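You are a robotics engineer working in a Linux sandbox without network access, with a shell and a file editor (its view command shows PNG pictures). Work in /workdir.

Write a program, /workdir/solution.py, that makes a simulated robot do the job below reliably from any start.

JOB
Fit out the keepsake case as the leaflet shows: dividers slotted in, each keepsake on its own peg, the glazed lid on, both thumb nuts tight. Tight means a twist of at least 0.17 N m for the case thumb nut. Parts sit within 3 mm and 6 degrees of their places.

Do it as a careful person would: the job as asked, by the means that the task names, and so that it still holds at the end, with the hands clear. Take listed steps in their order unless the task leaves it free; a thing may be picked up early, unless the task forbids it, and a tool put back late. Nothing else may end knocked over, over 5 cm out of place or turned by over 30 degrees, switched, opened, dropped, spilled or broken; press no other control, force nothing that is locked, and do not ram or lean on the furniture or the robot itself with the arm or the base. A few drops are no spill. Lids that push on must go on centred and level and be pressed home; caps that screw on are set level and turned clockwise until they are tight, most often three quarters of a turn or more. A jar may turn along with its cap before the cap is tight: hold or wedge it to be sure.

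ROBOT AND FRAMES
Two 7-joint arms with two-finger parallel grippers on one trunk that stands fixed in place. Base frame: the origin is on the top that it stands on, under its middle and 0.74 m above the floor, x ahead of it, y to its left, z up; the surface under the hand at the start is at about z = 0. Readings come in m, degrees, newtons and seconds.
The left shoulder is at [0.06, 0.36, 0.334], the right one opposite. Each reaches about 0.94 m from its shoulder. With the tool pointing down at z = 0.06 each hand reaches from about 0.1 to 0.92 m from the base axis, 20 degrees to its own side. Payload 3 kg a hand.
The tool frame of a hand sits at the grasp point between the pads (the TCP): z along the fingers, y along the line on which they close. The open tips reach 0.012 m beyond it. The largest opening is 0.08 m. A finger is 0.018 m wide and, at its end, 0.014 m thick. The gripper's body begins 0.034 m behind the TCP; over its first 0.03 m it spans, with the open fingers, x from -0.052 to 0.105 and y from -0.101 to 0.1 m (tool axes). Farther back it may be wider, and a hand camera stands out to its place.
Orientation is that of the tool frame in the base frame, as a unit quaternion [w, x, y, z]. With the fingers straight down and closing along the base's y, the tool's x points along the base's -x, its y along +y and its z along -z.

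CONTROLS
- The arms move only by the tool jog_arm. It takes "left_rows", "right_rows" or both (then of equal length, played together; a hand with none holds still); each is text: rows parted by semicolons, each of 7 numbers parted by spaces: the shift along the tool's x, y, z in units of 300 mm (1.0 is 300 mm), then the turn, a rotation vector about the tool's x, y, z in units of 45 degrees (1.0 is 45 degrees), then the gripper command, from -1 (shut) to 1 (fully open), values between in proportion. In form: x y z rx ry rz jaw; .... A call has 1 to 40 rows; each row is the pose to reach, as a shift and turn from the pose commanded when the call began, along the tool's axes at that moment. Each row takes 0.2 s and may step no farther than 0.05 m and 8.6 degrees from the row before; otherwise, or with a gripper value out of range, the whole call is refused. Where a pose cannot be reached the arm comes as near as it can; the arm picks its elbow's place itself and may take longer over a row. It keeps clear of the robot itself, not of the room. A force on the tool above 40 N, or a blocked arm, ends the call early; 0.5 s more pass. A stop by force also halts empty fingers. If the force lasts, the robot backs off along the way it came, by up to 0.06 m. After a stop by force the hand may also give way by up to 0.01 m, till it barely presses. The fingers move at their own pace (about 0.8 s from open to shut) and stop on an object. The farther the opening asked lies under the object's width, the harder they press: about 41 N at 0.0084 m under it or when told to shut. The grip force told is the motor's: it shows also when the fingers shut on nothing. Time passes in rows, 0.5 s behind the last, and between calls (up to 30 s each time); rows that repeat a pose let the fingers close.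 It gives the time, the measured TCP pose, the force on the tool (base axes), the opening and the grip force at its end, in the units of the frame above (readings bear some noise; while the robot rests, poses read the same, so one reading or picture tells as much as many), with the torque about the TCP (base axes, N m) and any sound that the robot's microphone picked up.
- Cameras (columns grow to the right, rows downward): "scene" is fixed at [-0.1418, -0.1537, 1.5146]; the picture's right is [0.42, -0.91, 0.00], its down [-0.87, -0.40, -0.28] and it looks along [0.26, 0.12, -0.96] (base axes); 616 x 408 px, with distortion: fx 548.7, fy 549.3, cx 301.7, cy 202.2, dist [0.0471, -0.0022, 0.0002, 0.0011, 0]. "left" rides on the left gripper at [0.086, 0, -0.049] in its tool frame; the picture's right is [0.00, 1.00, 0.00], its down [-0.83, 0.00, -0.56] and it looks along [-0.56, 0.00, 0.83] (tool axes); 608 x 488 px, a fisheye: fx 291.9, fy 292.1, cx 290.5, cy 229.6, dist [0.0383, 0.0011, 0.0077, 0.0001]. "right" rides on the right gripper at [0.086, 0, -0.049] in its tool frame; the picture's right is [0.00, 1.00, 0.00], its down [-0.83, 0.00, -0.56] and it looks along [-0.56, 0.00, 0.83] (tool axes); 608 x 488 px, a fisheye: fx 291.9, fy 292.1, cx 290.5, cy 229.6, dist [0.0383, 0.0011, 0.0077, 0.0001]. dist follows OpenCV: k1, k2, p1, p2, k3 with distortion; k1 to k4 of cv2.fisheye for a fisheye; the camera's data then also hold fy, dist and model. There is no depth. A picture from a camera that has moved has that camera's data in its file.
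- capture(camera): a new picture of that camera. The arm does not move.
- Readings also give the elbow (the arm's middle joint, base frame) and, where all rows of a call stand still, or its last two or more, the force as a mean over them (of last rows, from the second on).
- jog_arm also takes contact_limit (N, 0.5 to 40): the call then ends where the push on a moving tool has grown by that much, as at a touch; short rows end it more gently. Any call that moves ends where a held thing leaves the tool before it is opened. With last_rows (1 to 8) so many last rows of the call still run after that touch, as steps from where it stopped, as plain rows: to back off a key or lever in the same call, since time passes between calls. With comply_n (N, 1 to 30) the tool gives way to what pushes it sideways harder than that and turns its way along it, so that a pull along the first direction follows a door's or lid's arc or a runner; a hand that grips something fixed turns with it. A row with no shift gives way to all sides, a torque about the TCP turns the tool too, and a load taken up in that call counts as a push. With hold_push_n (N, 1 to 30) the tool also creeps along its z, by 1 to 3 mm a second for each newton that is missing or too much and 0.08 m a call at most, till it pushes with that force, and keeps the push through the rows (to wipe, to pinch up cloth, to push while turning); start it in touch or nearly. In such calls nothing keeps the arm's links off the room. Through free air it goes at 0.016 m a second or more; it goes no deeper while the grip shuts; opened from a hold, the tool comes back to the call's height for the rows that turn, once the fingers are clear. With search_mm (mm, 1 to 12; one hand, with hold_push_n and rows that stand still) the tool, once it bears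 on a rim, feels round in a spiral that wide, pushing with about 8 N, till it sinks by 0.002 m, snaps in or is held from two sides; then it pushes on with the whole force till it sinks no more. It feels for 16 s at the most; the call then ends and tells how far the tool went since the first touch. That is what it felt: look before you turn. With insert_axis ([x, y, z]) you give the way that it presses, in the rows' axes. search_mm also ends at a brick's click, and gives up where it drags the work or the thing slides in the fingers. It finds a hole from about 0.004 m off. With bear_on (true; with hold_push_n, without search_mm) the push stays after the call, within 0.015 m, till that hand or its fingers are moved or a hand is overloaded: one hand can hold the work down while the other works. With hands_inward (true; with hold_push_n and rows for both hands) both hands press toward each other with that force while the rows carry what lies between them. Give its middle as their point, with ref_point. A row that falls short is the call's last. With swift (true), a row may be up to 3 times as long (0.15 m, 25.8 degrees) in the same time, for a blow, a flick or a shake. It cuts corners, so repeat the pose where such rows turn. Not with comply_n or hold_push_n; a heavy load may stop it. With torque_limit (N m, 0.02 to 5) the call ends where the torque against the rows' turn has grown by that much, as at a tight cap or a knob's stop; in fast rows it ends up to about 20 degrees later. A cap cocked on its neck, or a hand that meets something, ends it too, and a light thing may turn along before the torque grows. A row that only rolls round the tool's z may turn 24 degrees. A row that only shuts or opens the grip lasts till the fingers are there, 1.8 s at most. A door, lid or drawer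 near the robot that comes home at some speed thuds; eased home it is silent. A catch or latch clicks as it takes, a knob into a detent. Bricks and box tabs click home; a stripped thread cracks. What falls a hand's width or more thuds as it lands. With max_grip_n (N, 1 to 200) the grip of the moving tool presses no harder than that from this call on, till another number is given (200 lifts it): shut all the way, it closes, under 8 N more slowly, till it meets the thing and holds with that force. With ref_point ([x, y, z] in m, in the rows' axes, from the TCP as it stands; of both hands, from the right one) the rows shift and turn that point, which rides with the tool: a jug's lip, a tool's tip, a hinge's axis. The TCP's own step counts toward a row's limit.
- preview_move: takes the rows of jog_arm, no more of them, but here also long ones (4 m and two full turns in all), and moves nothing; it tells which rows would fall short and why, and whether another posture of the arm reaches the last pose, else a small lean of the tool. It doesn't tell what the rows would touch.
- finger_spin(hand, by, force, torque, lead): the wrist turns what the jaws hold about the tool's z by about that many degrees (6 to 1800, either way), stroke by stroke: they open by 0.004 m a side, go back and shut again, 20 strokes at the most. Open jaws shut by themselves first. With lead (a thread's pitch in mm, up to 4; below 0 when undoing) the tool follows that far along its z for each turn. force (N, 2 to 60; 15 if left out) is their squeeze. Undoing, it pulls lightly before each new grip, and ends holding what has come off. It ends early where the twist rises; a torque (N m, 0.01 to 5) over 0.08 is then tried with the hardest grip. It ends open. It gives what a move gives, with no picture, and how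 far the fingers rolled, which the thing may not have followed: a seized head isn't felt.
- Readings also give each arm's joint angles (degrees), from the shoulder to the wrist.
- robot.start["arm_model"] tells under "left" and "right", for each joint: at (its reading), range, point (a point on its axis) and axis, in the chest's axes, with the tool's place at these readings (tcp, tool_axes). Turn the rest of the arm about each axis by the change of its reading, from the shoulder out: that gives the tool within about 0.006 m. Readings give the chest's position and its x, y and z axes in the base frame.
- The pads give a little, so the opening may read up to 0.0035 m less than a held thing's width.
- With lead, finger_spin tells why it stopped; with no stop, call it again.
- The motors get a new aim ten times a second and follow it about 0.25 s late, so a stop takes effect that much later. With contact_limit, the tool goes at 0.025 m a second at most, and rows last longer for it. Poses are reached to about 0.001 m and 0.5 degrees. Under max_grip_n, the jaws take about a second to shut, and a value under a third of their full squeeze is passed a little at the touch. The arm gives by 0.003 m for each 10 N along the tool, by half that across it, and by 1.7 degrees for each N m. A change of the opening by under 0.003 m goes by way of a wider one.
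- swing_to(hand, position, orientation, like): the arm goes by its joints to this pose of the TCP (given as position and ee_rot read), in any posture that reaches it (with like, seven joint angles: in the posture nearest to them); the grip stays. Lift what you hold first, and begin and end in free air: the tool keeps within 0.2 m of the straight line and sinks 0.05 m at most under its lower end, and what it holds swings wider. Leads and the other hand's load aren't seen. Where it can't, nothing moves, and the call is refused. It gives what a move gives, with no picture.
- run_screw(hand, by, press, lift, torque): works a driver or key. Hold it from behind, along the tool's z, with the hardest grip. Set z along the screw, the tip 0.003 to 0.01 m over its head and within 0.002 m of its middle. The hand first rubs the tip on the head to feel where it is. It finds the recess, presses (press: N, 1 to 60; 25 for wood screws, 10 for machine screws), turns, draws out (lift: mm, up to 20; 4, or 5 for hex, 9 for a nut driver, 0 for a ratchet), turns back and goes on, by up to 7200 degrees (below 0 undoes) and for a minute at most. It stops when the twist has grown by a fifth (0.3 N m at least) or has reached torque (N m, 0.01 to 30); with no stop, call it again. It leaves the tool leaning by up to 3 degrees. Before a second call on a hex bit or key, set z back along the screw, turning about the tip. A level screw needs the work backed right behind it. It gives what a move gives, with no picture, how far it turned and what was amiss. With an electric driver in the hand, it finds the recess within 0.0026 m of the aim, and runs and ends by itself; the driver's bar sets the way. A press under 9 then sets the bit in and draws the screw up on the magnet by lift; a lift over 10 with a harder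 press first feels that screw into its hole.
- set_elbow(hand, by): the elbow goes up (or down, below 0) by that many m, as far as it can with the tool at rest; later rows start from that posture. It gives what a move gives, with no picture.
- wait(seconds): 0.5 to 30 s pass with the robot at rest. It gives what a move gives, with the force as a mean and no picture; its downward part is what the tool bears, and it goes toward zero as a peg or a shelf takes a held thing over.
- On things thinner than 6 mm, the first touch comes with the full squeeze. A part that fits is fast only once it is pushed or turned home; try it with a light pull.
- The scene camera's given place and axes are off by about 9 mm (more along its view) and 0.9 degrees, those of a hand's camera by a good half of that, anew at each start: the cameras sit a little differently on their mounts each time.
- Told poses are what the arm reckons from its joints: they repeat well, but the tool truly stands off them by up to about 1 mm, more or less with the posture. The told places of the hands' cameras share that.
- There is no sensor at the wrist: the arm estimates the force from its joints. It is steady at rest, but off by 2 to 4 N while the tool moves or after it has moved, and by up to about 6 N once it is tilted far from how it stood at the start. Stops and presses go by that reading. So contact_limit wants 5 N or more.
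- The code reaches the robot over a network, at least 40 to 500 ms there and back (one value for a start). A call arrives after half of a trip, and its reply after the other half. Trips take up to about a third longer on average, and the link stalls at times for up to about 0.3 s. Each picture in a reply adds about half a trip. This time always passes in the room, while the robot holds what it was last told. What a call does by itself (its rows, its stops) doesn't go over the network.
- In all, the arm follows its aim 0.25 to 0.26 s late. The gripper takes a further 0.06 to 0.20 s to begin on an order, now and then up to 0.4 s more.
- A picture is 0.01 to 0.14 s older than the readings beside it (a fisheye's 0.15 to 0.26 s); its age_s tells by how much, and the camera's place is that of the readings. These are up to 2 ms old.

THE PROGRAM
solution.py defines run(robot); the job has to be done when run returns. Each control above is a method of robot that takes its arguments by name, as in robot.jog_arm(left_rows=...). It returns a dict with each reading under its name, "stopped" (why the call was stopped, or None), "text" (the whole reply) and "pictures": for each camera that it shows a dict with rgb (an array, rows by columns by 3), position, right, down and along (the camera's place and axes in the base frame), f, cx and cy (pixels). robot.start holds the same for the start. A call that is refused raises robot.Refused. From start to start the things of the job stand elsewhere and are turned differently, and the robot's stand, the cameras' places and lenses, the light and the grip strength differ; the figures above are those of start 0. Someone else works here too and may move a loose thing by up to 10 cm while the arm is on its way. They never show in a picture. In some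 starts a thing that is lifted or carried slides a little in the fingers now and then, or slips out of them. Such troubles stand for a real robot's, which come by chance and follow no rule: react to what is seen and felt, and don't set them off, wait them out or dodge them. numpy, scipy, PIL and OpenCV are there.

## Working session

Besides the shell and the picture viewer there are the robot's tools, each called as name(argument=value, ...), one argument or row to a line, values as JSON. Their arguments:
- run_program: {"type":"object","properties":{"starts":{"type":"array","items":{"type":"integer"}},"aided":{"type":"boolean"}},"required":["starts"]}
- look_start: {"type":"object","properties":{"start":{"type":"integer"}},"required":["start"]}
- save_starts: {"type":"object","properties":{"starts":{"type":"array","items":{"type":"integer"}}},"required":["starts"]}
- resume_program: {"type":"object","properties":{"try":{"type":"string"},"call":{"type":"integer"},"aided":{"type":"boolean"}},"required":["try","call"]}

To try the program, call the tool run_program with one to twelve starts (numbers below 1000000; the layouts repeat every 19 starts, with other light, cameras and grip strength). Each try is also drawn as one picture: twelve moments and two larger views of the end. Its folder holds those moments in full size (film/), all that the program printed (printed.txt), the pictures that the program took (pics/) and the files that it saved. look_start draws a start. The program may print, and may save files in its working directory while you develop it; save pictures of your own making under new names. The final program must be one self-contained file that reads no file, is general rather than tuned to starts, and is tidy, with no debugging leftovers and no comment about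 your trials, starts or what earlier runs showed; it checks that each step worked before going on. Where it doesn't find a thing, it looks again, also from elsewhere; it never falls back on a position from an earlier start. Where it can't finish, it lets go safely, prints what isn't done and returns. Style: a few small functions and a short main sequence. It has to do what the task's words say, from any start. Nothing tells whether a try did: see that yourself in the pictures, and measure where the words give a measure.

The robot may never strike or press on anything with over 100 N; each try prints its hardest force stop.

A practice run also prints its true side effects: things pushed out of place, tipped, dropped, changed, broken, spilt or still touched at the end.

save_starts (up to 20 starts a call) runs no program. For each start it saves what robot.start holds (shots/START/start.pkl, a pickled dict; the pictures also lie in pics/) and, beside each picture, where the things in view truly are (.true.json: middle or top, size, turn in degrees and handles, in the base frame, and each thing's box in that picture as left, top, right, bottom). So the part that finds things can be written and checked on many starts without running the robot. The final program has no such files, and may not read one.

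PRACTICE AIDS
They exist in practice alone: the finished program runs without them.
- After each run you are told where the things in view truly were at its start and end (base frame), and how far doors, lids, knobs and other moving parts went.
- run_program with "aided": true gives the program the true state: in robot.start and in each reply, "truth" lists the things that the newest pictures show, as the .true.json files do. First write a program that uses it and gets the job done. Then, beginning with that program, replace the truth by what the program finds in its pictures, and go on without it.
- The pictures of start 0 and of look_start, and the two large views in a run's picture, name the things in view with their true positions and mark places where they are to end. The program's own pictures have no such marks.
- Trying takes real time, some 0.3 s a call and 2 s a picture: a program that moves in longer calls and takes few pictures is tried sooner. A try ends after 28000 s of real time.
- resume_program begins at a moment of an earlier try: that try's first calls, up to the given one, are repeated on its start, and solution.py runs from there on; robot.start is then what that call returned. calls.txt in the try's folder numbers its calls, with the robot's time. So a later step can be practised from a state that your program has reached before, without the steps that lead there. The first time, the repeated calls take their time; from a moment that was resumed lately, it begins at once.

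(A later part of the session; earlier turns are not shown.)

```bash
cd /workdir/runs; grep -v -e ' search ' 017_start0/log.txt | cut -c1-210 | head -120
```

```text
#28 t32 PRINT No look from there: no hand finds room to get there
#28 t32 calibrate right mount [4.0, -3.0, -4.0, -0.1, 0.1, 0.2] case [406.8, 114.9, 9.0, -90.6, 0.0, 0.0] | 
#57 t68 calibrate left mount [-0.8, -2.3, 7.7, 0.3, -0.2, -0.4] case [406.6, 115.6, 9.0, -90.2, 0.0, 0.0] | 
#57 t68 make_out mat [346.6, 114.7, -0.1, 179.9, -0.0, 0.0] case [406.4, 115.0, 9.0, -90.1, 0.0, 0.0] | 0.68/346 111:0.68/355 86:0.59/411 176:0.68/364 0.74/344 86:0.57/407 95:0.57/405 177:0.77/340 0.68/346 111:
#57 t68 ===== long divider cpu 66
#59 t104 approach left [242.4, 68.9, 146.2, -90.3, -0.0, -0.5] direct True | 
#61 t105 close_look BAD at [242.0, 96.0, 22.0] err [-47.2, -19.4, 0.0] tilt 1/0 | 0.89/104
#67 t112 close_in BAD at [242.0, 95.0, 22.0] err [-47.3, -19.5, -0.4] tilt 0/0 | 0.82/197 0.82/91 0.81/287 0.76/89
#70 t116 take width 3.2 in hand [-30.4, -0.2, -27.4, 0.1, -0.5, -0.4] | 0.89/104 0.82/197 0.82/91 0.81/287 0.76/89
#74 t120 TRUTH-CHANGE short divider [0.242, 0.035, 0.022] -> [0.406, 0.056, 0.069] tilt 18
#74 t120 look_at_load TROUBLE it does not show in the fingers as it should 0.28/29
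#74 t120 take_aim TROUBLE it does not show in the fingers as it should 0.28/29
#74 t120 PRINT long divider: it does not show in the fingers as it should
#80 t132 lower left 8.4 lag [0.1, -0.1, 8.4, -0.2] F [0.1, -1.0, 1.4] | 
#83 t136 set_down BAD at [240.0, -160.0, 22.0] err [-48.8, -275.5, 0.0] tilt 0/0 | 
#87 t144 TRUTH-CHANGE short divider [0.406, 0.056, 0.069] -> [0.239, -0.219, 0.022] tilt 0
#108 t171 make_out mat [346.6, 114.7, -0.1, 179.9, -0.0, 0.0] case [406.4, 114.8, 9.0, -90.2, 0.0, 0.0] | 0.68/346 90:0.55/381 86:0.54/384 179:0.67/349 0.77/343 82:0.53/400 91:0.58/405 175:0.78/343 0.68/346 90:
#110 t205 approach right [286.6, 148.2, 146.1, 89.9, 0.5, -1.0] direct True | 
#112 t206 close_look at [289.0, 112.0, 23.0] err [-0.3, -2.5, 1.4] tilt 1/0 | 0.99/98
#118 t212 close_in at [289.0, 114.0, 23.0] err [-0.2, -1.0, 1.0] tilt 0/0 | 0.91/194 0.87/94 0.93/289 0.91/92
#121 t217 take width 3.1 in hand [-30.1, 0.1, -26.8, -179.9, -0.1, -0.2] | 0.99/98 0.91/194 0.87/94 0.93/289 0.91/92
#125 t221 look_at_load change [-0.9, -0.9, -1.3, -0.4, 0.4, -0.1] at [405.0, 115.0, 79.0] err [-0.7, -0.9, 7.7] tilt 0/4 | 0.65/34
#125 t221 take_aim goal [407.4, 143.4, 44.7, 89.8, 0.4, -0.4] case [406.6, 113.9, 9.0, -90.7] [0.407, 0.115, 0.046] | 0.65/34 0.93/160
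#127 t229 lower left 5.7 lag [-0.1, 0.2, 5.7, -0.0] F [-1.0, -0.5, 0.3] | 
#132 t234 look_at_load change [0.1, 0.3, -0.4, -0.1, 0.2, 1.1] at [407.0, 113.0, 80.0] err [-0.4, -0.9, 5.7] tilt 1/1 | 0.90/52
#132 t234 take_aim goal [407.7, 143.8, 45.2, 89.9, 0.5, 0.7] case [407.1, 113.9, 9.0, -90.6] [0.407, 0.115, 0.046] | 0.90/52 0.87/162
#134 t243 lower left 5.2 lag [-0.1, -0.4, 5.2, -0.1] F [0.1, -1.6, 2.5] | 
#139 t248 look_at_load change [0.0, 0.0, -0.3, 0.0, 0.2, 0.1] at [407.0, 114.0, 80.0] err [-1.0, -0.3, 4.9] tilt 0/1 | 0.90/52
#139 t248 take_aim goal [407.7, 143.9, 45.1, 89.8, 0.8, 0.7] case [406.8, 114.0, 9.0, -90.7] [0.407, 0.115, 0.046] | 0.90/52 0.92/161
#141 t256 lower left 5.2 lag [-0.2, 0.7, 5.2, 0.0] F [-0.8, -0.4, 0.2] | 
#146 t262 look_at_load change [-0.1, -0.0, -0.3, -0.0, 0.3, -0.0] at [407.0, 113.0, 80.0] err [-0.9, -0.9, 5.0] tilt 0/1 | 0.90/52
#146 t262 take_aim goal [408.0, 143.7, 45.2, 89.8, 1.2, 0.8] case [407.0, 113.9, 9.0, -90.7] [0.407, 0.115, 0.046] | 0.90/52 0.88/162
#148 t266 lower left 31.5 lag [0.5, -0.4, 31.5, 0.1] F [-0.3, -0.4, 1.3] | 
#153 t270 look_at_load change [-2.0, -0.1, -0.1, -0.1, 0.0, -0.2] at [406.0, 116.0, 80.0] err [-0.6, -0.5, 12.3] tilt 0/10 | 0.80/54
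#153 t270 take_aim goal [407.9, 141.8, 45.4, 90.0, 1.1, 0.6] case [406.9, 113.8, 9.0, -90.7] [0.407, 0.115, 0.046] | 0.80/54 0.97/162
#155 t275 lower left 31.5 lag [0.4, -1.8, 31.5, -0.1] F [-0.4, -3.0, 2.0] | 
#160 t279 look_at_load change [-0.3, -0.2, -0.5, -0.4, 0.1, -0.2] at [406.0, 115.0, 79.0] err [-0.8, -1.1, 11.3] tilt 0/10 | 0.59/37
#160 t279 take_aim goal [407.7, 139.4, 45.7, 90.3, 1.3, 0.4] case [407.0, 111.7, 9.0, -90.7] [0.407, 0.113, 0.046] | 0.59/37 0.94/161
#162 t287 lower left 5.3 lag [-0.6, 1.2, 5.3, -0.1] F [-0.6, 2.2, 0.1] | 
#167 t292 TRUTH-CHANGE keepsake case [0.407, 0.113, 0.046] -> [0.408, 0.11, 0.046] tilt 0
#167 t292 look_at_load change [1.2, 0.3, -0.6, 0.4, 0.0, 0.3] at [407.0, 109.0, 79.0] err [-0.7, -0.5, 5.4] tilt 0/2 | 0.96/52
#167 t292 take_aim goal [408.6, 138.2, 46.4, 90.2, 1.2, 0.8] case [407.7, 109.6, 9.0, -90.5] [0.408, 0.11, 0.046] | 0.96/52 0.93/163
#169 t297 lower left 29.3 lag [-0.0, -1.9, 29.3, 0.3] F [0.2, -1.0, 0.5] | 
#174 t301 look_at_load change [-0.9, 0.0, -0.6, -0.1, 0.4, 0.0] at [408.0, 111.0, 79.0] err [-1.0, -1.2, 8.0] tilt 0/9 | 0.58/36
#174 t301 take_aim goal [408.5, 137.6, 46.9, 90.1, 1.6, 0.6] case [407.6, 109.2, 9.0, -90.5] [0.408, 0.11, 0.046] | 0.58/36 0.96/163
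#176 t310 lower left 3.0 lag [0.1, 1.6, 3.0, -0.1] F [0.2, 3.1, 1.2] | 
#181 t316 look_at_load change [0.5, 1.0, -1.1, 0.1, 0.1, 1.1] at [408.0, 109.0, 78.0] err [-0.6, -1.2, 3.5] tilt 0/4 | 0.80/55
#181 t316 take_aim goal [407.9, 136.1, 47.9, 90.0, 1.8, 1.8] case [407.5, 107.3, 9.0, -90.5] [0.408, 0.108, 0.046] | 0.80/55 0.94/163
#183 t320 lower left 34.2 lag [0.7, 0.4, 34.2, 0.0] F [-0.7, 2.2, -2.4] | 
#184 t321 PRINT long divider: it does not go in
#190 t334 lower left 0.9 lag [-0.2, 0.0, 0.9, -0.3] F [-0.7, -1.1, 0.2] | 
#193 t338 set_down BAD at [320.0, -200.0, 22.0] err [-88.9, -310.3, -53.0] tilt 0/4 | 
#197 t344 TRUTH-CHANGE long divider [0.409, 0.11, 0.075] -> [0.32, -0.199, 0.022] tilt 0
#218 t368 make_out mat [346.6, 114.7, -0.1, 179.9, -0.0, 0.0] case [407.4, 107.3, 9.0, -90.1, 0.0, 0.0] | 0.70/346 106:0.62/351 93:0.55/389 179:0.69/356 0.80/345 85:0.62/411 97:0.57/412 177:0.79/340 0.70/346 10
#220 t403 approach left [318.1, -199.6, 144.0, -90.6, -0.2, 0.0] direct True | 
#222 t404 close_look BAD at [320.0, -187.0, 26.0] err [-0.4, 11.7, 3.6] tilt 2/0 | 0.93/123
#224 t406 approach left [319.5, -182.7, 148.5, -90.5, -2.1, 0.1] direct True | 
#226 t407 close_look BAD at [319.0, -182.0, 27.0] err [-0.7, 16.9, 5.0] tilt 2/0 | 0.98/123
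#228 t410 approach left [319.2, -176.4, 149.9, -90.5, -2.7, -0.1] direct True | 
#230 t411 close_look BAD at [319.0, -179.0, 28.0] err [-0.7, 20.2, 6.0] tilt 3/0 | 3:0.95/123
#236 t417 close_in BAD at [319.0, -181.0, 27.0] err [-0.7, 18.3, 5.2] tilt 2/0 | 3:0.93/244 3:0.88/119 0.85/323 0.71/115
#239 t422 take width 3.1 in hand [0.2, 0.2, -26.3, -0.0, 0.2, 0.4] | 0.93/123 0.98/123 3:0.95/123 3:0.93/244 3:0.88/119 0.85/323 0.71/115
#243 t427 look_at_load change [-0.3, 0.4, -0.3, -0.1, 0.4, 0.0] BAD at [408.0, 107.0, 79.0] err [0.8, 21.0, 1.4] tilt 0/9 | 0.58/36
#243 t427 take_aim goal [407.7, 108.4, 43.5, -89.8, -0.6, -0.4] case [407.2, 108.0, 9.0, -90.1] [0.408, 0.107, 0.046] | 0.58/36 0.89/157
#245 t431 lower left 33.1 lag [0.2, -0.6, 33.1, -0.1] F [-0.9, -0.9, 1.0] | 
#250 t435 look_at_load change [1.7, -0.0, 1.8, -0.0, -2.7, 0.0] BAD at [407.0, 107.0, 82.0] err [0.5, 20.3, 0.8] tilt 2/16 | 0.57/30
#250 t435 take_aim goal [408.0, 108.9, 41.9, -89.8, 2.1, -0.3] case [407.2, 108.3, 9.0, -90.2] [0.408, 0.107, 0.046] | 0.57/30 0.97/160
#252 t439 lower left 34.4 lag [0.6, 0.2, 34.4, -0.0] F [-1.6, -0.9, 1.6] | 
#257 t443 look_at_load change [0.7, -0.4, 1.9, 0.9, -1.0, 0.0] BAD at [406.0, 108.0, 81.0] err [0.5, 19.7, 3.2] tilt 0/16 | 0.52/29
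#257 t443 take_aim goal [408.5, 109.2, 39.9, -90.8, 3.1, -0.5] case [407.4, 108.2, 9.0, -90.2] [0.408, 0.107, 0.046] | 0.52/29 0.90/154
#259 t447 lower left 36.5 lag [0.4, 0.1, 36.5, -0.0] F [0.0, -1.0, 0.8] | 
#264 t451 look_at_load change [0.2, -0.0, 1.3, 0.1, -0.1, -0.0] BAD at [407.0, 108.0, 81.0] err [0.0, 19.8, 4.1] tilt 0/16 | 0.52/29
#264 t451 take_aim goal [408.2, 109.4, 38.8, -90.8, 3.3, -0.5] case [407.2, 108.0, 9.0, -90.1] [0.408, 0.107, 0.046] | 0.52/29 0.99/153
#266 t454 lower left 37.4 lag [0.2, -0.3, 37.4, -0.1] F [0.0, -1.9, 1.8] | 
#271 t458 look_at_load change [0.1, -0.0, 0.1, -0.1, -0.2, 0.0] BAD at [407.0, 109.0, 80.0] err [0.6, 19.7, 3.8] tilt 0/16 | 0.52/29
#271 t458 take_aim goal [408.6, 109.5, 38.5, -90.7, 3.4, -0.5] case [407.3, 108.1, 9.0, -90.2] [0.408, 0.107, 0.046] | 0.52/29 0.96/151
#273 t461 lower left 37.7 lag [-0.3, -0.1, 37.7, -0.2] F [-0.1, -1.2, 1.7] | 
#278 t465 look_at_load change [0.0, -0.0, 0.0, -0.0, -0.0, 0.0] BAD at [407.0, 108.0, 80.0] err [0.5, 20.5, 4.7] tilt 0/16 | 0.48/29
#278 t465 take_aim goal [408.5, 109.8, 38.6, -90.8, 3.5, -0.4] case [407.2, 108.3, 9.0, -90.2] [0.408, 0.107, 0.046] | 0.48/29 0.88/152
#280 t469 lower left 37.5 lag [0.4, -0.3, 37.5, 0.3] F [-0.2, -1.2, 0.9] | 
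#285 t472 look_at_load TROUBLE it does not show in the fingers as it should 0.45/29
#285 t472 take_aim TROUBLE it does not show in the fingers as it should 0.45/29
#285 t472 PRINT long divider: it does not show in the fingers as it should
#291 t484 lower left 8.8 lag [0.4, 0.3, 8.8, -0.1] F [0.3, -1.8, -0.4] | 
#294 t488 set_down BAD at [301.0, -180.0, 22.0] err [-105.4, -267.6, -54.0] tilt 0/16 | 
#298 t496 TRUTH-CHANGE long divider [0.406, 0.088, 0.076] -> [0.309, -0.195, 0.022] tilt 0
#319 t521 make_out mat [346.6, 114.7, -0.1, 179.9, -0.0, 0.0] case [407.7, 107.4, 9.0, -90.1, 0.0, 0.0] | 0.65/347 108:0.56/349 90:0.57/408 176:0.65/358 0.72/345 80:0.53/402 105:0.59/378 176:0.78/342 0.65/347 1
#321 t555 approach right [308.3, -195.2, 143.0, 119.5, -0.0, 0.5] direct True | 
#323 t556 close_look at [311.0, -199.0, 23.0] err [1.9, -3.6, 0.6] tilt 1/0 | 0.99/129
#325 t558 approach right [295.9, -173.8, 146.0, 119.2, -0.9, -0.4] direct True | 
#327 t559 close_look at [309.0, -197.0, 22.0] err [0.3, -1.5, 0.4] tilt 0/0 | 0.99/123
#333 t566 close_in at [309.0, -196.0, 22.0] err [-0.5, -0.6, -0.3] tilt 0/0 | 0.93/230 0.87/113 0.90/340 0.89/110
#336 t571 take width 3.1 in hand [-31.0, 0.3, -26.4, 179.8, -0.1, -0.3] | 0.99/129 0.99/123 0.93/230 0.87/113 0.90/340 0.89/110
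#340 t576 look_at_load change [-0.2, 0.6, -1.3, -0.3, 0.4, 1.6] at [407.0, 108.0, 79.0] err [0.2, -0.3, -1.4] tilt 1/0 | 0.95/56
#340 t576 take_aim goal [407.7, 137.4, 44.3, 90.1, 0.3, 1.2] case [407.6, 106.4, 9.0, -90.6] [0.408, 0.107, 0.046] | 0.95/56 0.91/160
#342 t584 lower left 13.9 lag [-0.1, 0.8, 13.9, -0.1] F [1.5, 1.0, -0.4] | 
#347 t589 look_at_load change [0.5, -0.6, 1.2, 0.4, -0.5, -1.1] at [407.0, 106.0, 81.0] err [-0.4, 0.6, -3.8] tilt 1/9 | 0.77/56
#347 t589 take_aim goal [407.3, 136.4, 43.5, 89.7, -0.2, 0.1] case [407.0, 105.1, 9.0, -90.6] [0.407, 0.106, 0.046] | 0.77/56 0.93/161
#349 t596 lower left 16.5 lag [0.1, -0.0, 16.5, 0.1] F [-2.0, -0.3, 1.6] | 
#354 t600 look_at_load change [0.2, 0.0, -0.1, -0.3, 0.1, -0.4] at [407.0, 105.0, 79.0] err [0.2, -0.1, -4.1] tilt 0/8 | 0.71/55
#354 t600 take_aim goal [407.0, 136.9, 43.3, 90.1, -0.1, -0.3] case [406.9, 105.8, 9.0, -90.6] [0.407, 0.106, 0.046] | 0.71/55 0.92/159
#356 t607 lower left 16.5 lag [0.2, 0.1, 16.5, 0.1] F [-0.8, 0.7, -0.5] | 
#361 t612 look_at_load change [1.7, -0.0, 0.3, -0.1, -0.3, 0.0] at [407.0, 103.0, 80.0] err [-0.2, -1.7, -4.3] tilt 0/9 | 0.72/53
#361 t612 take_aim goal [406.9, 138.5, 43.4, 90.1, -0.5, -0.3] case [407.1, 105.6, 9.0, -90.6] [0.407, 0.106, 0.046] | 0.72/53 0.88/159
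#363 t619 lower left 11.6 lag [0.5, -1.0, 11.6, -0.0] F [-0.4, -4.8, 1.8] | 
#368 t624 TRUTH-CHANGE keepsake case [0.407, 0.106, 0.046] -> [0.407, 0.109, 0.046] tilt 0
#368 t624 look_at_load change [0.6, 0.7, 0.8, 0.1, -0.6, 1.7] at [407.0, 105.0, 81.0] err [0.1, -1.7, -2.2] tilt 1/7 | 0.83/53
#368 t624 take_aim goal [406.6, 141.4, 43.0, 89.7, -1.1, 1.4] case [406.4, 108.1, 9.0, -90.7] [0.407, 0.109, 0.046] | 0.83/53 0.92/158
#370 t633 lower left 0.8 lag [0.9, -0.6, 0.8, 0.1] F [1.6, -3.9, 1.2] | 
#376 t640 check_seat at [406.0, 108.0, 30.0] err [0.4, -1.9, 0.0] tilt 0/0 fit [-0.9, -0.5, 0.1, 0.0, -0.0, 0.0] | 0.99/70
#376 t640 ===== short divider cpu 241
#378 t642 approach right [197.1, 136.6, 144.7, 89.9, 0.4, 0.2] direct True | 
#380 t643 close_look at [197.0, 115.0, 21.0] err [0.0, -0.5, -0.5] tilt 0/0 | 0.98/94
#386 t650 close_in at [197.0, 114.0, 21.0] err [0.0, -0.5, -1.2] tilt 0/0 | 0.97/186 0.95/92 0.96/278 0.96/92
#389 t654 take width 3.1 in hand [-20.3, -0.0, -27.4, -179.7, 0.6, -0.2] | 0.98/94 0.97/186 0.95/92 0.96/278 0.96/92
#393 t659 look_at_load change [-0.2, -0.3, 0.3, -0.9, -0.3, 0.4] at [407.0, 169.0, 80.0] err [0.3, -0.7, -0.9] tilt 0/1 | 0.87/67
#393 t659 take_aim goal [386.4, 171.3, 43.7, 180.0, 0.2, 0.3] case [405.8, 108.8, 9.0, -90.7] [0.407, 0.109, 0.046] | 0.87/67 0.95/314
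#395 t668 lower left -0.6 lag [0.2, 0.4, -0.6, -0.0] F [-1.3, -2.3, 5.1] | 
#401 t675 check_seat at [407.0, 171.0, 30.0] err [0.6, -1.2, 0.0] tilt 0/0 fit [0.0, 0.3, 0.2, -0.0, 0.0, 0.1] | 1.00/67
#401 t675 ===== short divider cpu 242
```

```bash
cd /workdir/dev; ls; wc -l p*.py hook.py; cat p1_geom.py p2_view.py
```

```text
base.py
c1.py
c2.py
c3.py
c4.py
c5.py
cal0.npy
devlib.py
e1.py
e2.py
e3.py
e4.py
f1.py
f2.py
hook.py
hook_old.py
m1.py
m2.py
m3.py
m4.py
m5.py
m6.py
mk.sh
p1_geom.py
p2_view.py
p3_find.py
p4_arm.py
p5_bench.py
p6_survey.py
p7_steps.py
pr.sh
prof.py
show.py
t1.py
t2.py
t3.py
t4.py
t5.py
t6.py
t7.py
t8.py
vis.py
x1.py
x2.py
x3.py
x4.py
x5.py
x5lib.py
x6.py
x7.py
xbase.py
  208 p1_geom.py
  150 p2_view.py
  215 p3_find.py
  109 p4_arm.py
  121 p5_bench.py
   95 p6_survey.py
  323 p7_steps.py
   50 prof.py
   94 hook.py
 1365 total
"""Fit out the keepsake case: dividers, keepsakes, lid and thumb nuts, in the leaflet's order.

Lengths are in metres and angles in degrees. A frame is a 4 x 4 matrix; a part's frame sits in the
middle of its underside, with z up. A stance is a tool pose as x, y, z, yaw, pitch, roll, where
all angles zero means fingers down and the camera on the robot's side.
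"""
import itertools
from collections import namedtuple
from functools import cached_property

import cv2
import numpy as np
from scipy.ndimage import gaussian_filter, gaussian_filter1d
from scipy.spatial.transform import Rotation

MM = 0.001
UP = np.array([0.0, 0.0, 1.0])
SPOKES = np.array([[np.cos(angle), np.sin(angle), 0] for angle in np.radians(np.arange(0, 360, 6))])


class Trouble(Exception):
    """A step did not work out."""


# ---------------------------------------------------------------- frames

def frame(x=0.0, y=0.0, z=0.0, yaw=0.0, pitch=0.0, roll=0.0):
    result = np.eye(4)
    result[:3, :3] = Rotation.from_euler("ZYX", [yaw, pitch, roll], degrees=True).as_matrix()
    result[:3, 3] = x, y, z
    return result


def inverse(of):
    return np.linalg.inv(of)


def apply(of, points):
    return np.asarray(points, float) @ of[:3, :3].T + of[:3, 3]


def unit(vectors):
    return vectors / (np.linalg.norm(vectors, axis=-1, keepdims=True) + 1e-12)


def heading(of, axis=0):
    return np.degrees(np.arctan2(of[1, axis], of[0, axis]))


def lean(of):
    return np.degrees(np.arccos(np.clip(of[2, 2], -1, 1)))


def wrap(angle, period=360):
    return (angle + period / 2) % period - period / 2


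def level(of, z):
    return frame(*of[:2, 3], z, heading(of))


def unspun(of):
    """The frame turned about its z until its y lies level."""
    return frame(*of[:3, 3], heading(of, 2), lean(of))


def apart(one, other):
    """The distance between two frames and the angle between their z axes."""
    between = inverse(one) @ other
    return np.array([np.linalg.norm(between[:3, 3]), lean(between)])


FINGERS_DOWN = frame(pitch=180)


def tool_frame(stance):
    return frame(*stance) @ FINGERS_DOWN


def stance_of(tool, near_yaw=0.0):
    yaw, pitch, roll = Rotation.from_matrix((tool @ FINGERS_DOWN)[:3, :3]).as_euler("ZYX", degrees=True)
    return np.array([*tool[:3, 3], near_yaw + wrap(yaw - near_yaw), pitch, roll])


# ---------------------------------------------------------------- shapes (sizes given in mm)

class Block:
    """A box with boxes cut out of it; each is (middle x, middle y, length, width, bottom, top)."""

    def __init__(self, box, *cuts):
        boxes = np.array([box, *cuts], float) * MM
        self.middles = np.c_[boxes[:, :2], boxes[:, 4:].mean(1)]
        self.halves = np.c_[boxes[:, 2:4], boxes[:, 5] - boxes[:, 4]] / 2
        self.height = boxes[0, 5]
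        self.points, self.tangents = self._creases()

    def distance(self, points):
        """Roughly how far points are outside; below zero inside."""
        each = [np.max(np.abs(points - middle) - half, axis=-1) for middle, half in zip(self.middles, self.halves)]
        return np.max([each[0], *(-cut for cut in each[1:])], axis=0)

    def edges(self, eye):
        return self.points, self.tangents

    def skin(self, spacing=0.005):
        """Points on the faces of the uncut box."""
        middle, half = self.middles[0], self.halves[0]
        steps = np.array(list(itertools.product(*(np.linspace(-1, 1, int(2 * h / spacing) + 2) for h in half))))
        return middle + half * steps[np.abs(steps).max(1) == 1]

    def _creases(self):
        points, tangents = [], []
        signs = np.array(list(itertools.product((-1, 1), repeat=2)))
        for (middle, half), axis, sign in itertools.product(zip(self.middles, self.halves), range(3), signs):
            along, *across = np.roll(np.eye(3), -axis, axis=0)
            count = int(np.clip(half[axis] / (2.5 * MM), 5, 40))
            line = middle + (np.linspace(-1, 1, 2 * count + 1)[1::2, None] * along + sign @ across) * half
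            solid = (self.distance(line[:, None] + signs @ across * 0.1 * MM) < 0).sum(1)
            points.extend(line[solid % 2 == 1])
            tangents.extend([along] * np.sum(solid % 2))
        return np.array(points), np.array(tangents)


class Turned:
    """A solid of revolution; its profile is a row of (radius, height) from the foot up."""

    def __init__(self, *profile):
        self.radii, self.heights = np.array(profile, float).T * MM
        self.height, self.radius = self.heights[-1], self.radii.max()

    def radius_at(self, height):
        return np.interp(height, self.heights, self.radii)

    def distance(self, points):
        height = points[..., 2]
        aside = np.hypot(points[..., 0], points[..., 1]) - self.radius_at(height)
        return np.max([aside, -height, height - self.height], axis=0)

    def skin(self):
        return np.vstack([radius * SPOKES[::5] + height * UP for radius, height in zip(self.radii, self.heights)])

    def edges(self, eye):
        """Points on the outline as seen from eye, with the outline's direction."""
        points = [radius * SPOKES + height * UP for radius, height in zip(self.radii, self.heights)]
        tangents = [np.cross(UP, SPOKES)] * len(points)
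        for low, high in itertools.pairwise(np.c_[self.radii, self.heights]):
            flare, rise = high - low
            grazing = (low[0] + flare * (eye[2] - low[1]) / rise) / (np.hypot(*eye[:2]) + 1e-9)
            for side in (-1, 1) if abs(grazing) < 1 else ():
                angle = np.arctan2(eye[1], eye[0]) + side * np.arccos(grazing)
                plane = np.array([[np.cos(angle), np.sin(angle), 0], UP])
                share = np.linspace(0, 1, int(np.hypot(flare, rise) / MM) + 2)[1:-1, None]
                points.append((low + share * (high - low)) @ plane)
                tangents.append(np.tile(unit((high - low) @ plane), (len(share), 1)))
        points, tangents = np.vstack(points), np.vstack(tangents)
        behind = ~blocked(self, points, 2 * points - eye, 0.04)
        return points[behind], tangents[behind]


class Assembly:
    """Shapes that belong together, each with its frame."""

    def __init__(self, *members):
        self.members = members

    def distance(self, points):
        return np.min([shape.distance(apply(inverse(pose), points)) for shape, pose in self.members], axis=0)

    def skin(self):
        return np.vstack([apply(pose, shape.skin()) for shape, pose in self.members])

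    def edges(self, eye):
        each = [(pose, *shape.edges(apply(inverse(pose), eye))) for shape, pose in self.members]
        return (np.vstack([apply(pose, points) for pose, points, _ in each]),
                np.vstack([tangents @ pose[:3, :3].T for pose, _, tangents in each]))


def blocked(shape, points, eye, length=0.1):
    """Whether shape stands in the first stretch of the way from each point to eye."""
    way = length * np.linspace(0.1, 1, 48)[:, None] ** 2
    return shape.distance(points[:, None] + unit(eye - points)[:, None] * way).min(1) < -0.1 * MM


MAT_Z = 0.009
FLOOR, RIM, PEG_TOP, STUD_TOP, STUD_X = 0.008, 0.049, 0.0155, 0.073, 0.133
DIVIDER_HEIGHT, LID_HEIGHT, CELL = 0.026, 0.016, 0.062
CASE = Block((0, 0, 288, 148, 0, 49), (0, 0, 244, 120, 8, 100))
LONG_DIVIDER = Block((0, 0, 249, 4, 0, 26), *[(x, 0, 4.8, 5, 12.7, 27) for x in (-62, 0, 62)])
SHORT_DIVIDER = Block((0, 0, 124.8, 4, 0, 26), (0, 0, 4.8, 5, -1, 13.3))
LID = Block((0, 0, 288, 148, 0, 16), (0, 0, 244, 116, -40, 56))
STUDS = Assembly(*[(Turned((3, 49), (3, 73)), frame(x)) for x in (-STUD_X, STUD_X)])
HOLDER = Block((0, 0, 18, 22, 0, 11))
MAT = Block((0, 0, 350, 700, 0, 9))
LEAFLET = Block((100, 0, 200, 420, 0, 323))
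ARM_BASE = Assembly((Turned((78, 0), (72, 140), (65, 200), (65, 420)), frame()),
                    (Block((-80, 0, 150, 190, 0, 120)), frame()))
MAST = Assembly((Turned((52, 0), (52, 30), (25, 31), (25, 600)), frame(-0.02)), (Block((-20, 0, 120, 50, 0, 115)), frame()))
SHAPES = {
    "urchin shell": Turned((8.5, 0), (13.5, 3.4), (15, 7), (15, 11.3), (13.3, 16.4), (9.2, 19.7), (3, 22)),
    "pine cone": Turned((7, 0), (11, 4.7), (13.4, 13.6), (12.4, 21.2), (8.1, 30), (3.1, 37)),
    "thread reel": Turned((12.3, 0), (13, 0.7), (13, 3), (11.7, 3.4), (11.7, 28.6), (13, 29), (13, 31.3), (12.3, 32)),
    "table bell": Turned((13.7, 0), (14, 1.2), (11.2, 4.5), (9.8, 17.5), (3, 23.5), (2.8, 29), (4.6, 31.1), (1.8, 36)),
    "bottle cork": Turned((11.9, 0), (10.4, 18.1), (13.4, 20.9), (13.6, 29.3), (7.8, 35)),
    "chess pawn": Turned((12.3, 0), (12.9, 6.5), (7.5, 10.5), (4.8, 22), (9.8, 23.3), (5.4, 24.5), (8.1, 30.5), (7.2, 35.5), (2.5, 38)),
    "toy lighthouse": Turned((12.3, 0), (8.6, 25.5), (10.5, 25.8), (10.5, 27), (6.4, 27.2), (7.1, 31.8), (0.7, 38)),
    "painted egg": Turned((5.9, 0), (10.4, 3.5), (12.4, 8.2), (13.2, 14.8), (12.3, 21.3), (9.7, 27.8), (5.7, 32.6), (1, 35)),
    "thumb nut": Turned((11.5, 0), (12.3, 0.8), (12.3, 9.2), (11.5, 10)),
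}


# ---------------------------------------------------------------- pictures

CAMERA_MOUNT = frame(0.086, 0, -0.049) @ frame(pitch=-34.2) @ frame(yaw=90)


def finger_thickness(z):
    """A finger's thickness at a place along the tool's z."""
    return np.interp(z, [-0.021, -0.005], [0.0236, 0.013])


class View:
    """A picture of a hand's fisheye camera; error is how the camera really sits on its mount."""

    def __init__(self, picture, gap, error):
        self.image = picture["rgb"].astype(np.float32)
        self.focal = np.array([picture["f"], picture["fy"]])
        self.centre = np.array([picture["cx"], picture["cy"]])
        self.lens = [*picture["dist"][::-1], 1.0]
        self.told = frame(*picture["position"])
        self.told[:3, :3] = Rotation.from_matrix(np.c_[picture["right"], picture["down"], picture["along"]]).as_matrix()
        self.tool = self.told @ inverse(CAMERA_MOUNT)
        self.camera = self.told @ error
        self.gap = gap

    def project(self, points):
        local = apply(inverse(self.camera), points)
        aside = np.hypot(local[..., 0], local[..., 1]) + 1e-12
        angle = np.arctan2(aside, local[..., 2])
        return local[..., :2] * (angle * np.polyval(self.lens, angle ** 2) / aside)[..., None] * self.focal + self.centre

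    def sees(self, points):
        """Whether points are in the picture and not behind the hand itself."""
        pixels = self.project(points)
        seen = np.all((pixels > 4) & (pixels < np.array(self.image.shape[1::-1]) - 5), axis=-1)
        seen &= np.linalg.norm((pixels - self.centre) / self.focal, axis=-1) < 1.08
        eye = apply(inverse(self.tool), self.camera[:3, 3])
        way = apply(inverse(self.tool), points) - eye
        for x in (-0.009, -0.003, 0.003, 0.009):
            share = (x - eye[0]) / np.minimum(way[..., 0], -1e-9)
            out, z = np.abs(eye[1] + share * way[..., 1]) - self.gap / 2, eye[2] + share * way[..., 2]
            finger = (out > -MM) & (out < finger_thickness(z) + 3 * MM) & (z < 0.013)
            seen &= ~((share < 1) & (finger | (z < -0.031)))
        return seen


def sample(image, pixels):
    flat = pixels.reshape(-1, pixels.shape[-2], 2).astype(np.float32)
    return cv2.remap(image, flat, None, cv2.INTER_LINEAR).reshape(pixels.shape[:-1] + image.shape[2:])


# ---------------------------------------------------------------- fitting shapes to edges

Fit = namedtuple("Fit", "pose support count")
SCAN = np.arange(-24, 24.1, 0.25)


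def edge_scan(shape, pose, view, in_front=()):
    """The shape's visible edge points, their picture normals, and the edge strength along those."""
    eye = apply(inverse(pose), view.camera[:3, 3])
    points, tangents = shape.edges(eye)
    seen = view.sees(apply(pose, points))
    seen[seen] = ~blocked(shape, points[seen], eye)
    for other, other_pose in in_front:
        into = inverse(other_pose) @ pose
        seen[seen] = ~blocked(other, apply(into, points[seen]), apply(into, eye), 0.15)
    points, tangents = points[seen], tangents[seen]
    if len(points) < 3:
        return np.zeros((0, 3)), np.zeros((0, 2)), np.zeros((0, len(SCAN)))
    pixels = view.project(apply(pose, points))
    along = unit(view.project(apply(pose, points + 0.1 * MM * tangents)) - pixels)
    normals = along[:, ::-1] * [-1, 1]
    line = pixels[:, None] + SCAN[:, None] * normals[:, None]
    colours = np.mean([sample(view.image, line + shift * along[:, None]) for shift in (-1, 0, 1)], axis=0)
    return points, normals, 4 * np.linalg.norm(gaussian_filter1d(colours, 2.5, axis=1, order=1), axis=2)


def scan_index(offsets):
    return np.clip(np.rint((offsets - SCAN[0]) * 4).astype(int), 2, len(SCAN) - 3)


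def best_step(slopes, strength, now, reach):
    """The change of parameters that puts most points on edges, by a search that narrows down."""
    chance, rows, step = np.random.default_rng(0), np.arange(len(slopes)), np.zeros(len(now))
    for spread in np.geomspace(reach / 2, 0.4, 8):
        score = gaussian_filter1d(strength / (strength + 8), 4 * min(spread / 3, 1.2), axis=1)
        scatter = np.linalg.inv(slopes.T @ slopes / (len(rows) * spread ** 2) + np.eye(len(now)))
        tries = np.vstack([step, chance.multivariate_normal(step, scatter, 500)])
        merit = score[rows, scan_index(tries @ slopes.T)].mean(1) - 0.002 * np.sum((now + tries) ** 2, axis=1)
        step = tries[np.argsort(-merit)[:4]].mean(0)
    return step


def nearest_edges(strength, offsets):
    """The edge next to each offset, to a fraction of a pixel, and whether there is one."""
    rows = np.arange(len(offsets))
    peaks = (strength >= np.roll(strength, 1, 1)) & (strength >= np.roll(strength, -1, 1))
    at = scan_index(SCAN[np.argmax(peaks * strength * np.exp(-0.5 * (SCAN - offsets[:, None]) ** 2), axis=1)])
    before, peak, after = (strength[rows, at + shift] for shift in (-1, 0, 1))
    found = SCAN[at] + 0.125 * np.clip((after - before) / (2 * peak - before - after + 1e-9), -1, 1)
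    return found, (peak > 3) & (np.abs(found - offsets) < 2)


def fit_edges(shape, views, pose_in, spread, reaches, in_front=()):
    """Parameters that lay the shape's edges on those in the views; pose_in(view, parameters) places it."""
    spread = np.array(spread, float)
    now, probes = np.zeros(len(spread)), np.eye(len(spread)) * 1e-3
    for reach in reaches:
        slopes, strength = [], []
        for view in views:
            points, normals, scan = edge_scan(shape, pose_in(view, now * spread), view, in_front)
            base, *moved = (view.project(apply(pose_in(view, (now + probe) * spread), points)) for probe in (0, *probes))
            slopes.append(np.sum((np.array(moved) - base) * normals, axis=2).T / 1e-3)
            strength.append(scan)
        slopes, strength = np.vstack(slopes), np.vstack(strength)
        if len(slopes) < 12:
            return now * spread, 0.0, 0
        step = best_step(slopes, strength, now, reach) if reach > 1 else 0 * now
        for _ in range(6):
            found, there = nearest_edges(strength, slopes @ step)
            weights = there / (1 + ((found - slopes @ step) / 0.5) ** 2)
            step = np.linalg.solve(slopes.T * weights @ slopes + np.eye(len(now)), slopes.T @ (weights * found) - now)
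        now += step
    return now * spread, np.mean(there & (np.abs(found - slopes @ step) < 1)), len(slopes)


def fit(shape, guess, views, shift_mm, turn_deg, reaches=(8, 3, 1), in_front=(), about=0.0):
    """Refine a pose that is known to within shift_mm along its axes and turn_deg about them."""
    def pose_in(_, p):
        return guess @ frame(z=about) @ frame(*p[:3], *p[:2:-1]) @ frame(z=-about)

    spread = np.r_[np.broadcast_to(shift_mm, 3) * MM, np.broadcast_to(turn_deg, 3)]
    found, support, count = fit_edges(shape, views, pose_in, spread, reaches, in_front)
    return Fit(pose_in(None, found), support, count)


def fit_mount(views, case):
    """The camera's error on its mount and the case's pose, from uncorrected views of the case."""
    def pose_in(view, p):
        return view.told @ inverse(view.told @ frame(*p[:6])) @ guess @ frame(*p[6:])

    chance = np.random.default_rng(0)
    spread = [6 * MM, 6 * MM, 9 * MM, 0.8, 0.8, 0.8, 6 * MM, 6 * MM, 0.2 * MM, 2]
    for _ in range(16):
        guess = case @ frame(*chance.normal(size=4) * [7 * MM, 7 * MM, 0, 1])
        found, support, _ = fit_edges(CASE, views, pose_in, spread, (20, 10, 4, 1, 1))
        if support > 0.75:
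            return frame(*found[:6]), guess @ frame(*found[6:])
    raise Trouble("the pictures of the case do not agree")
```

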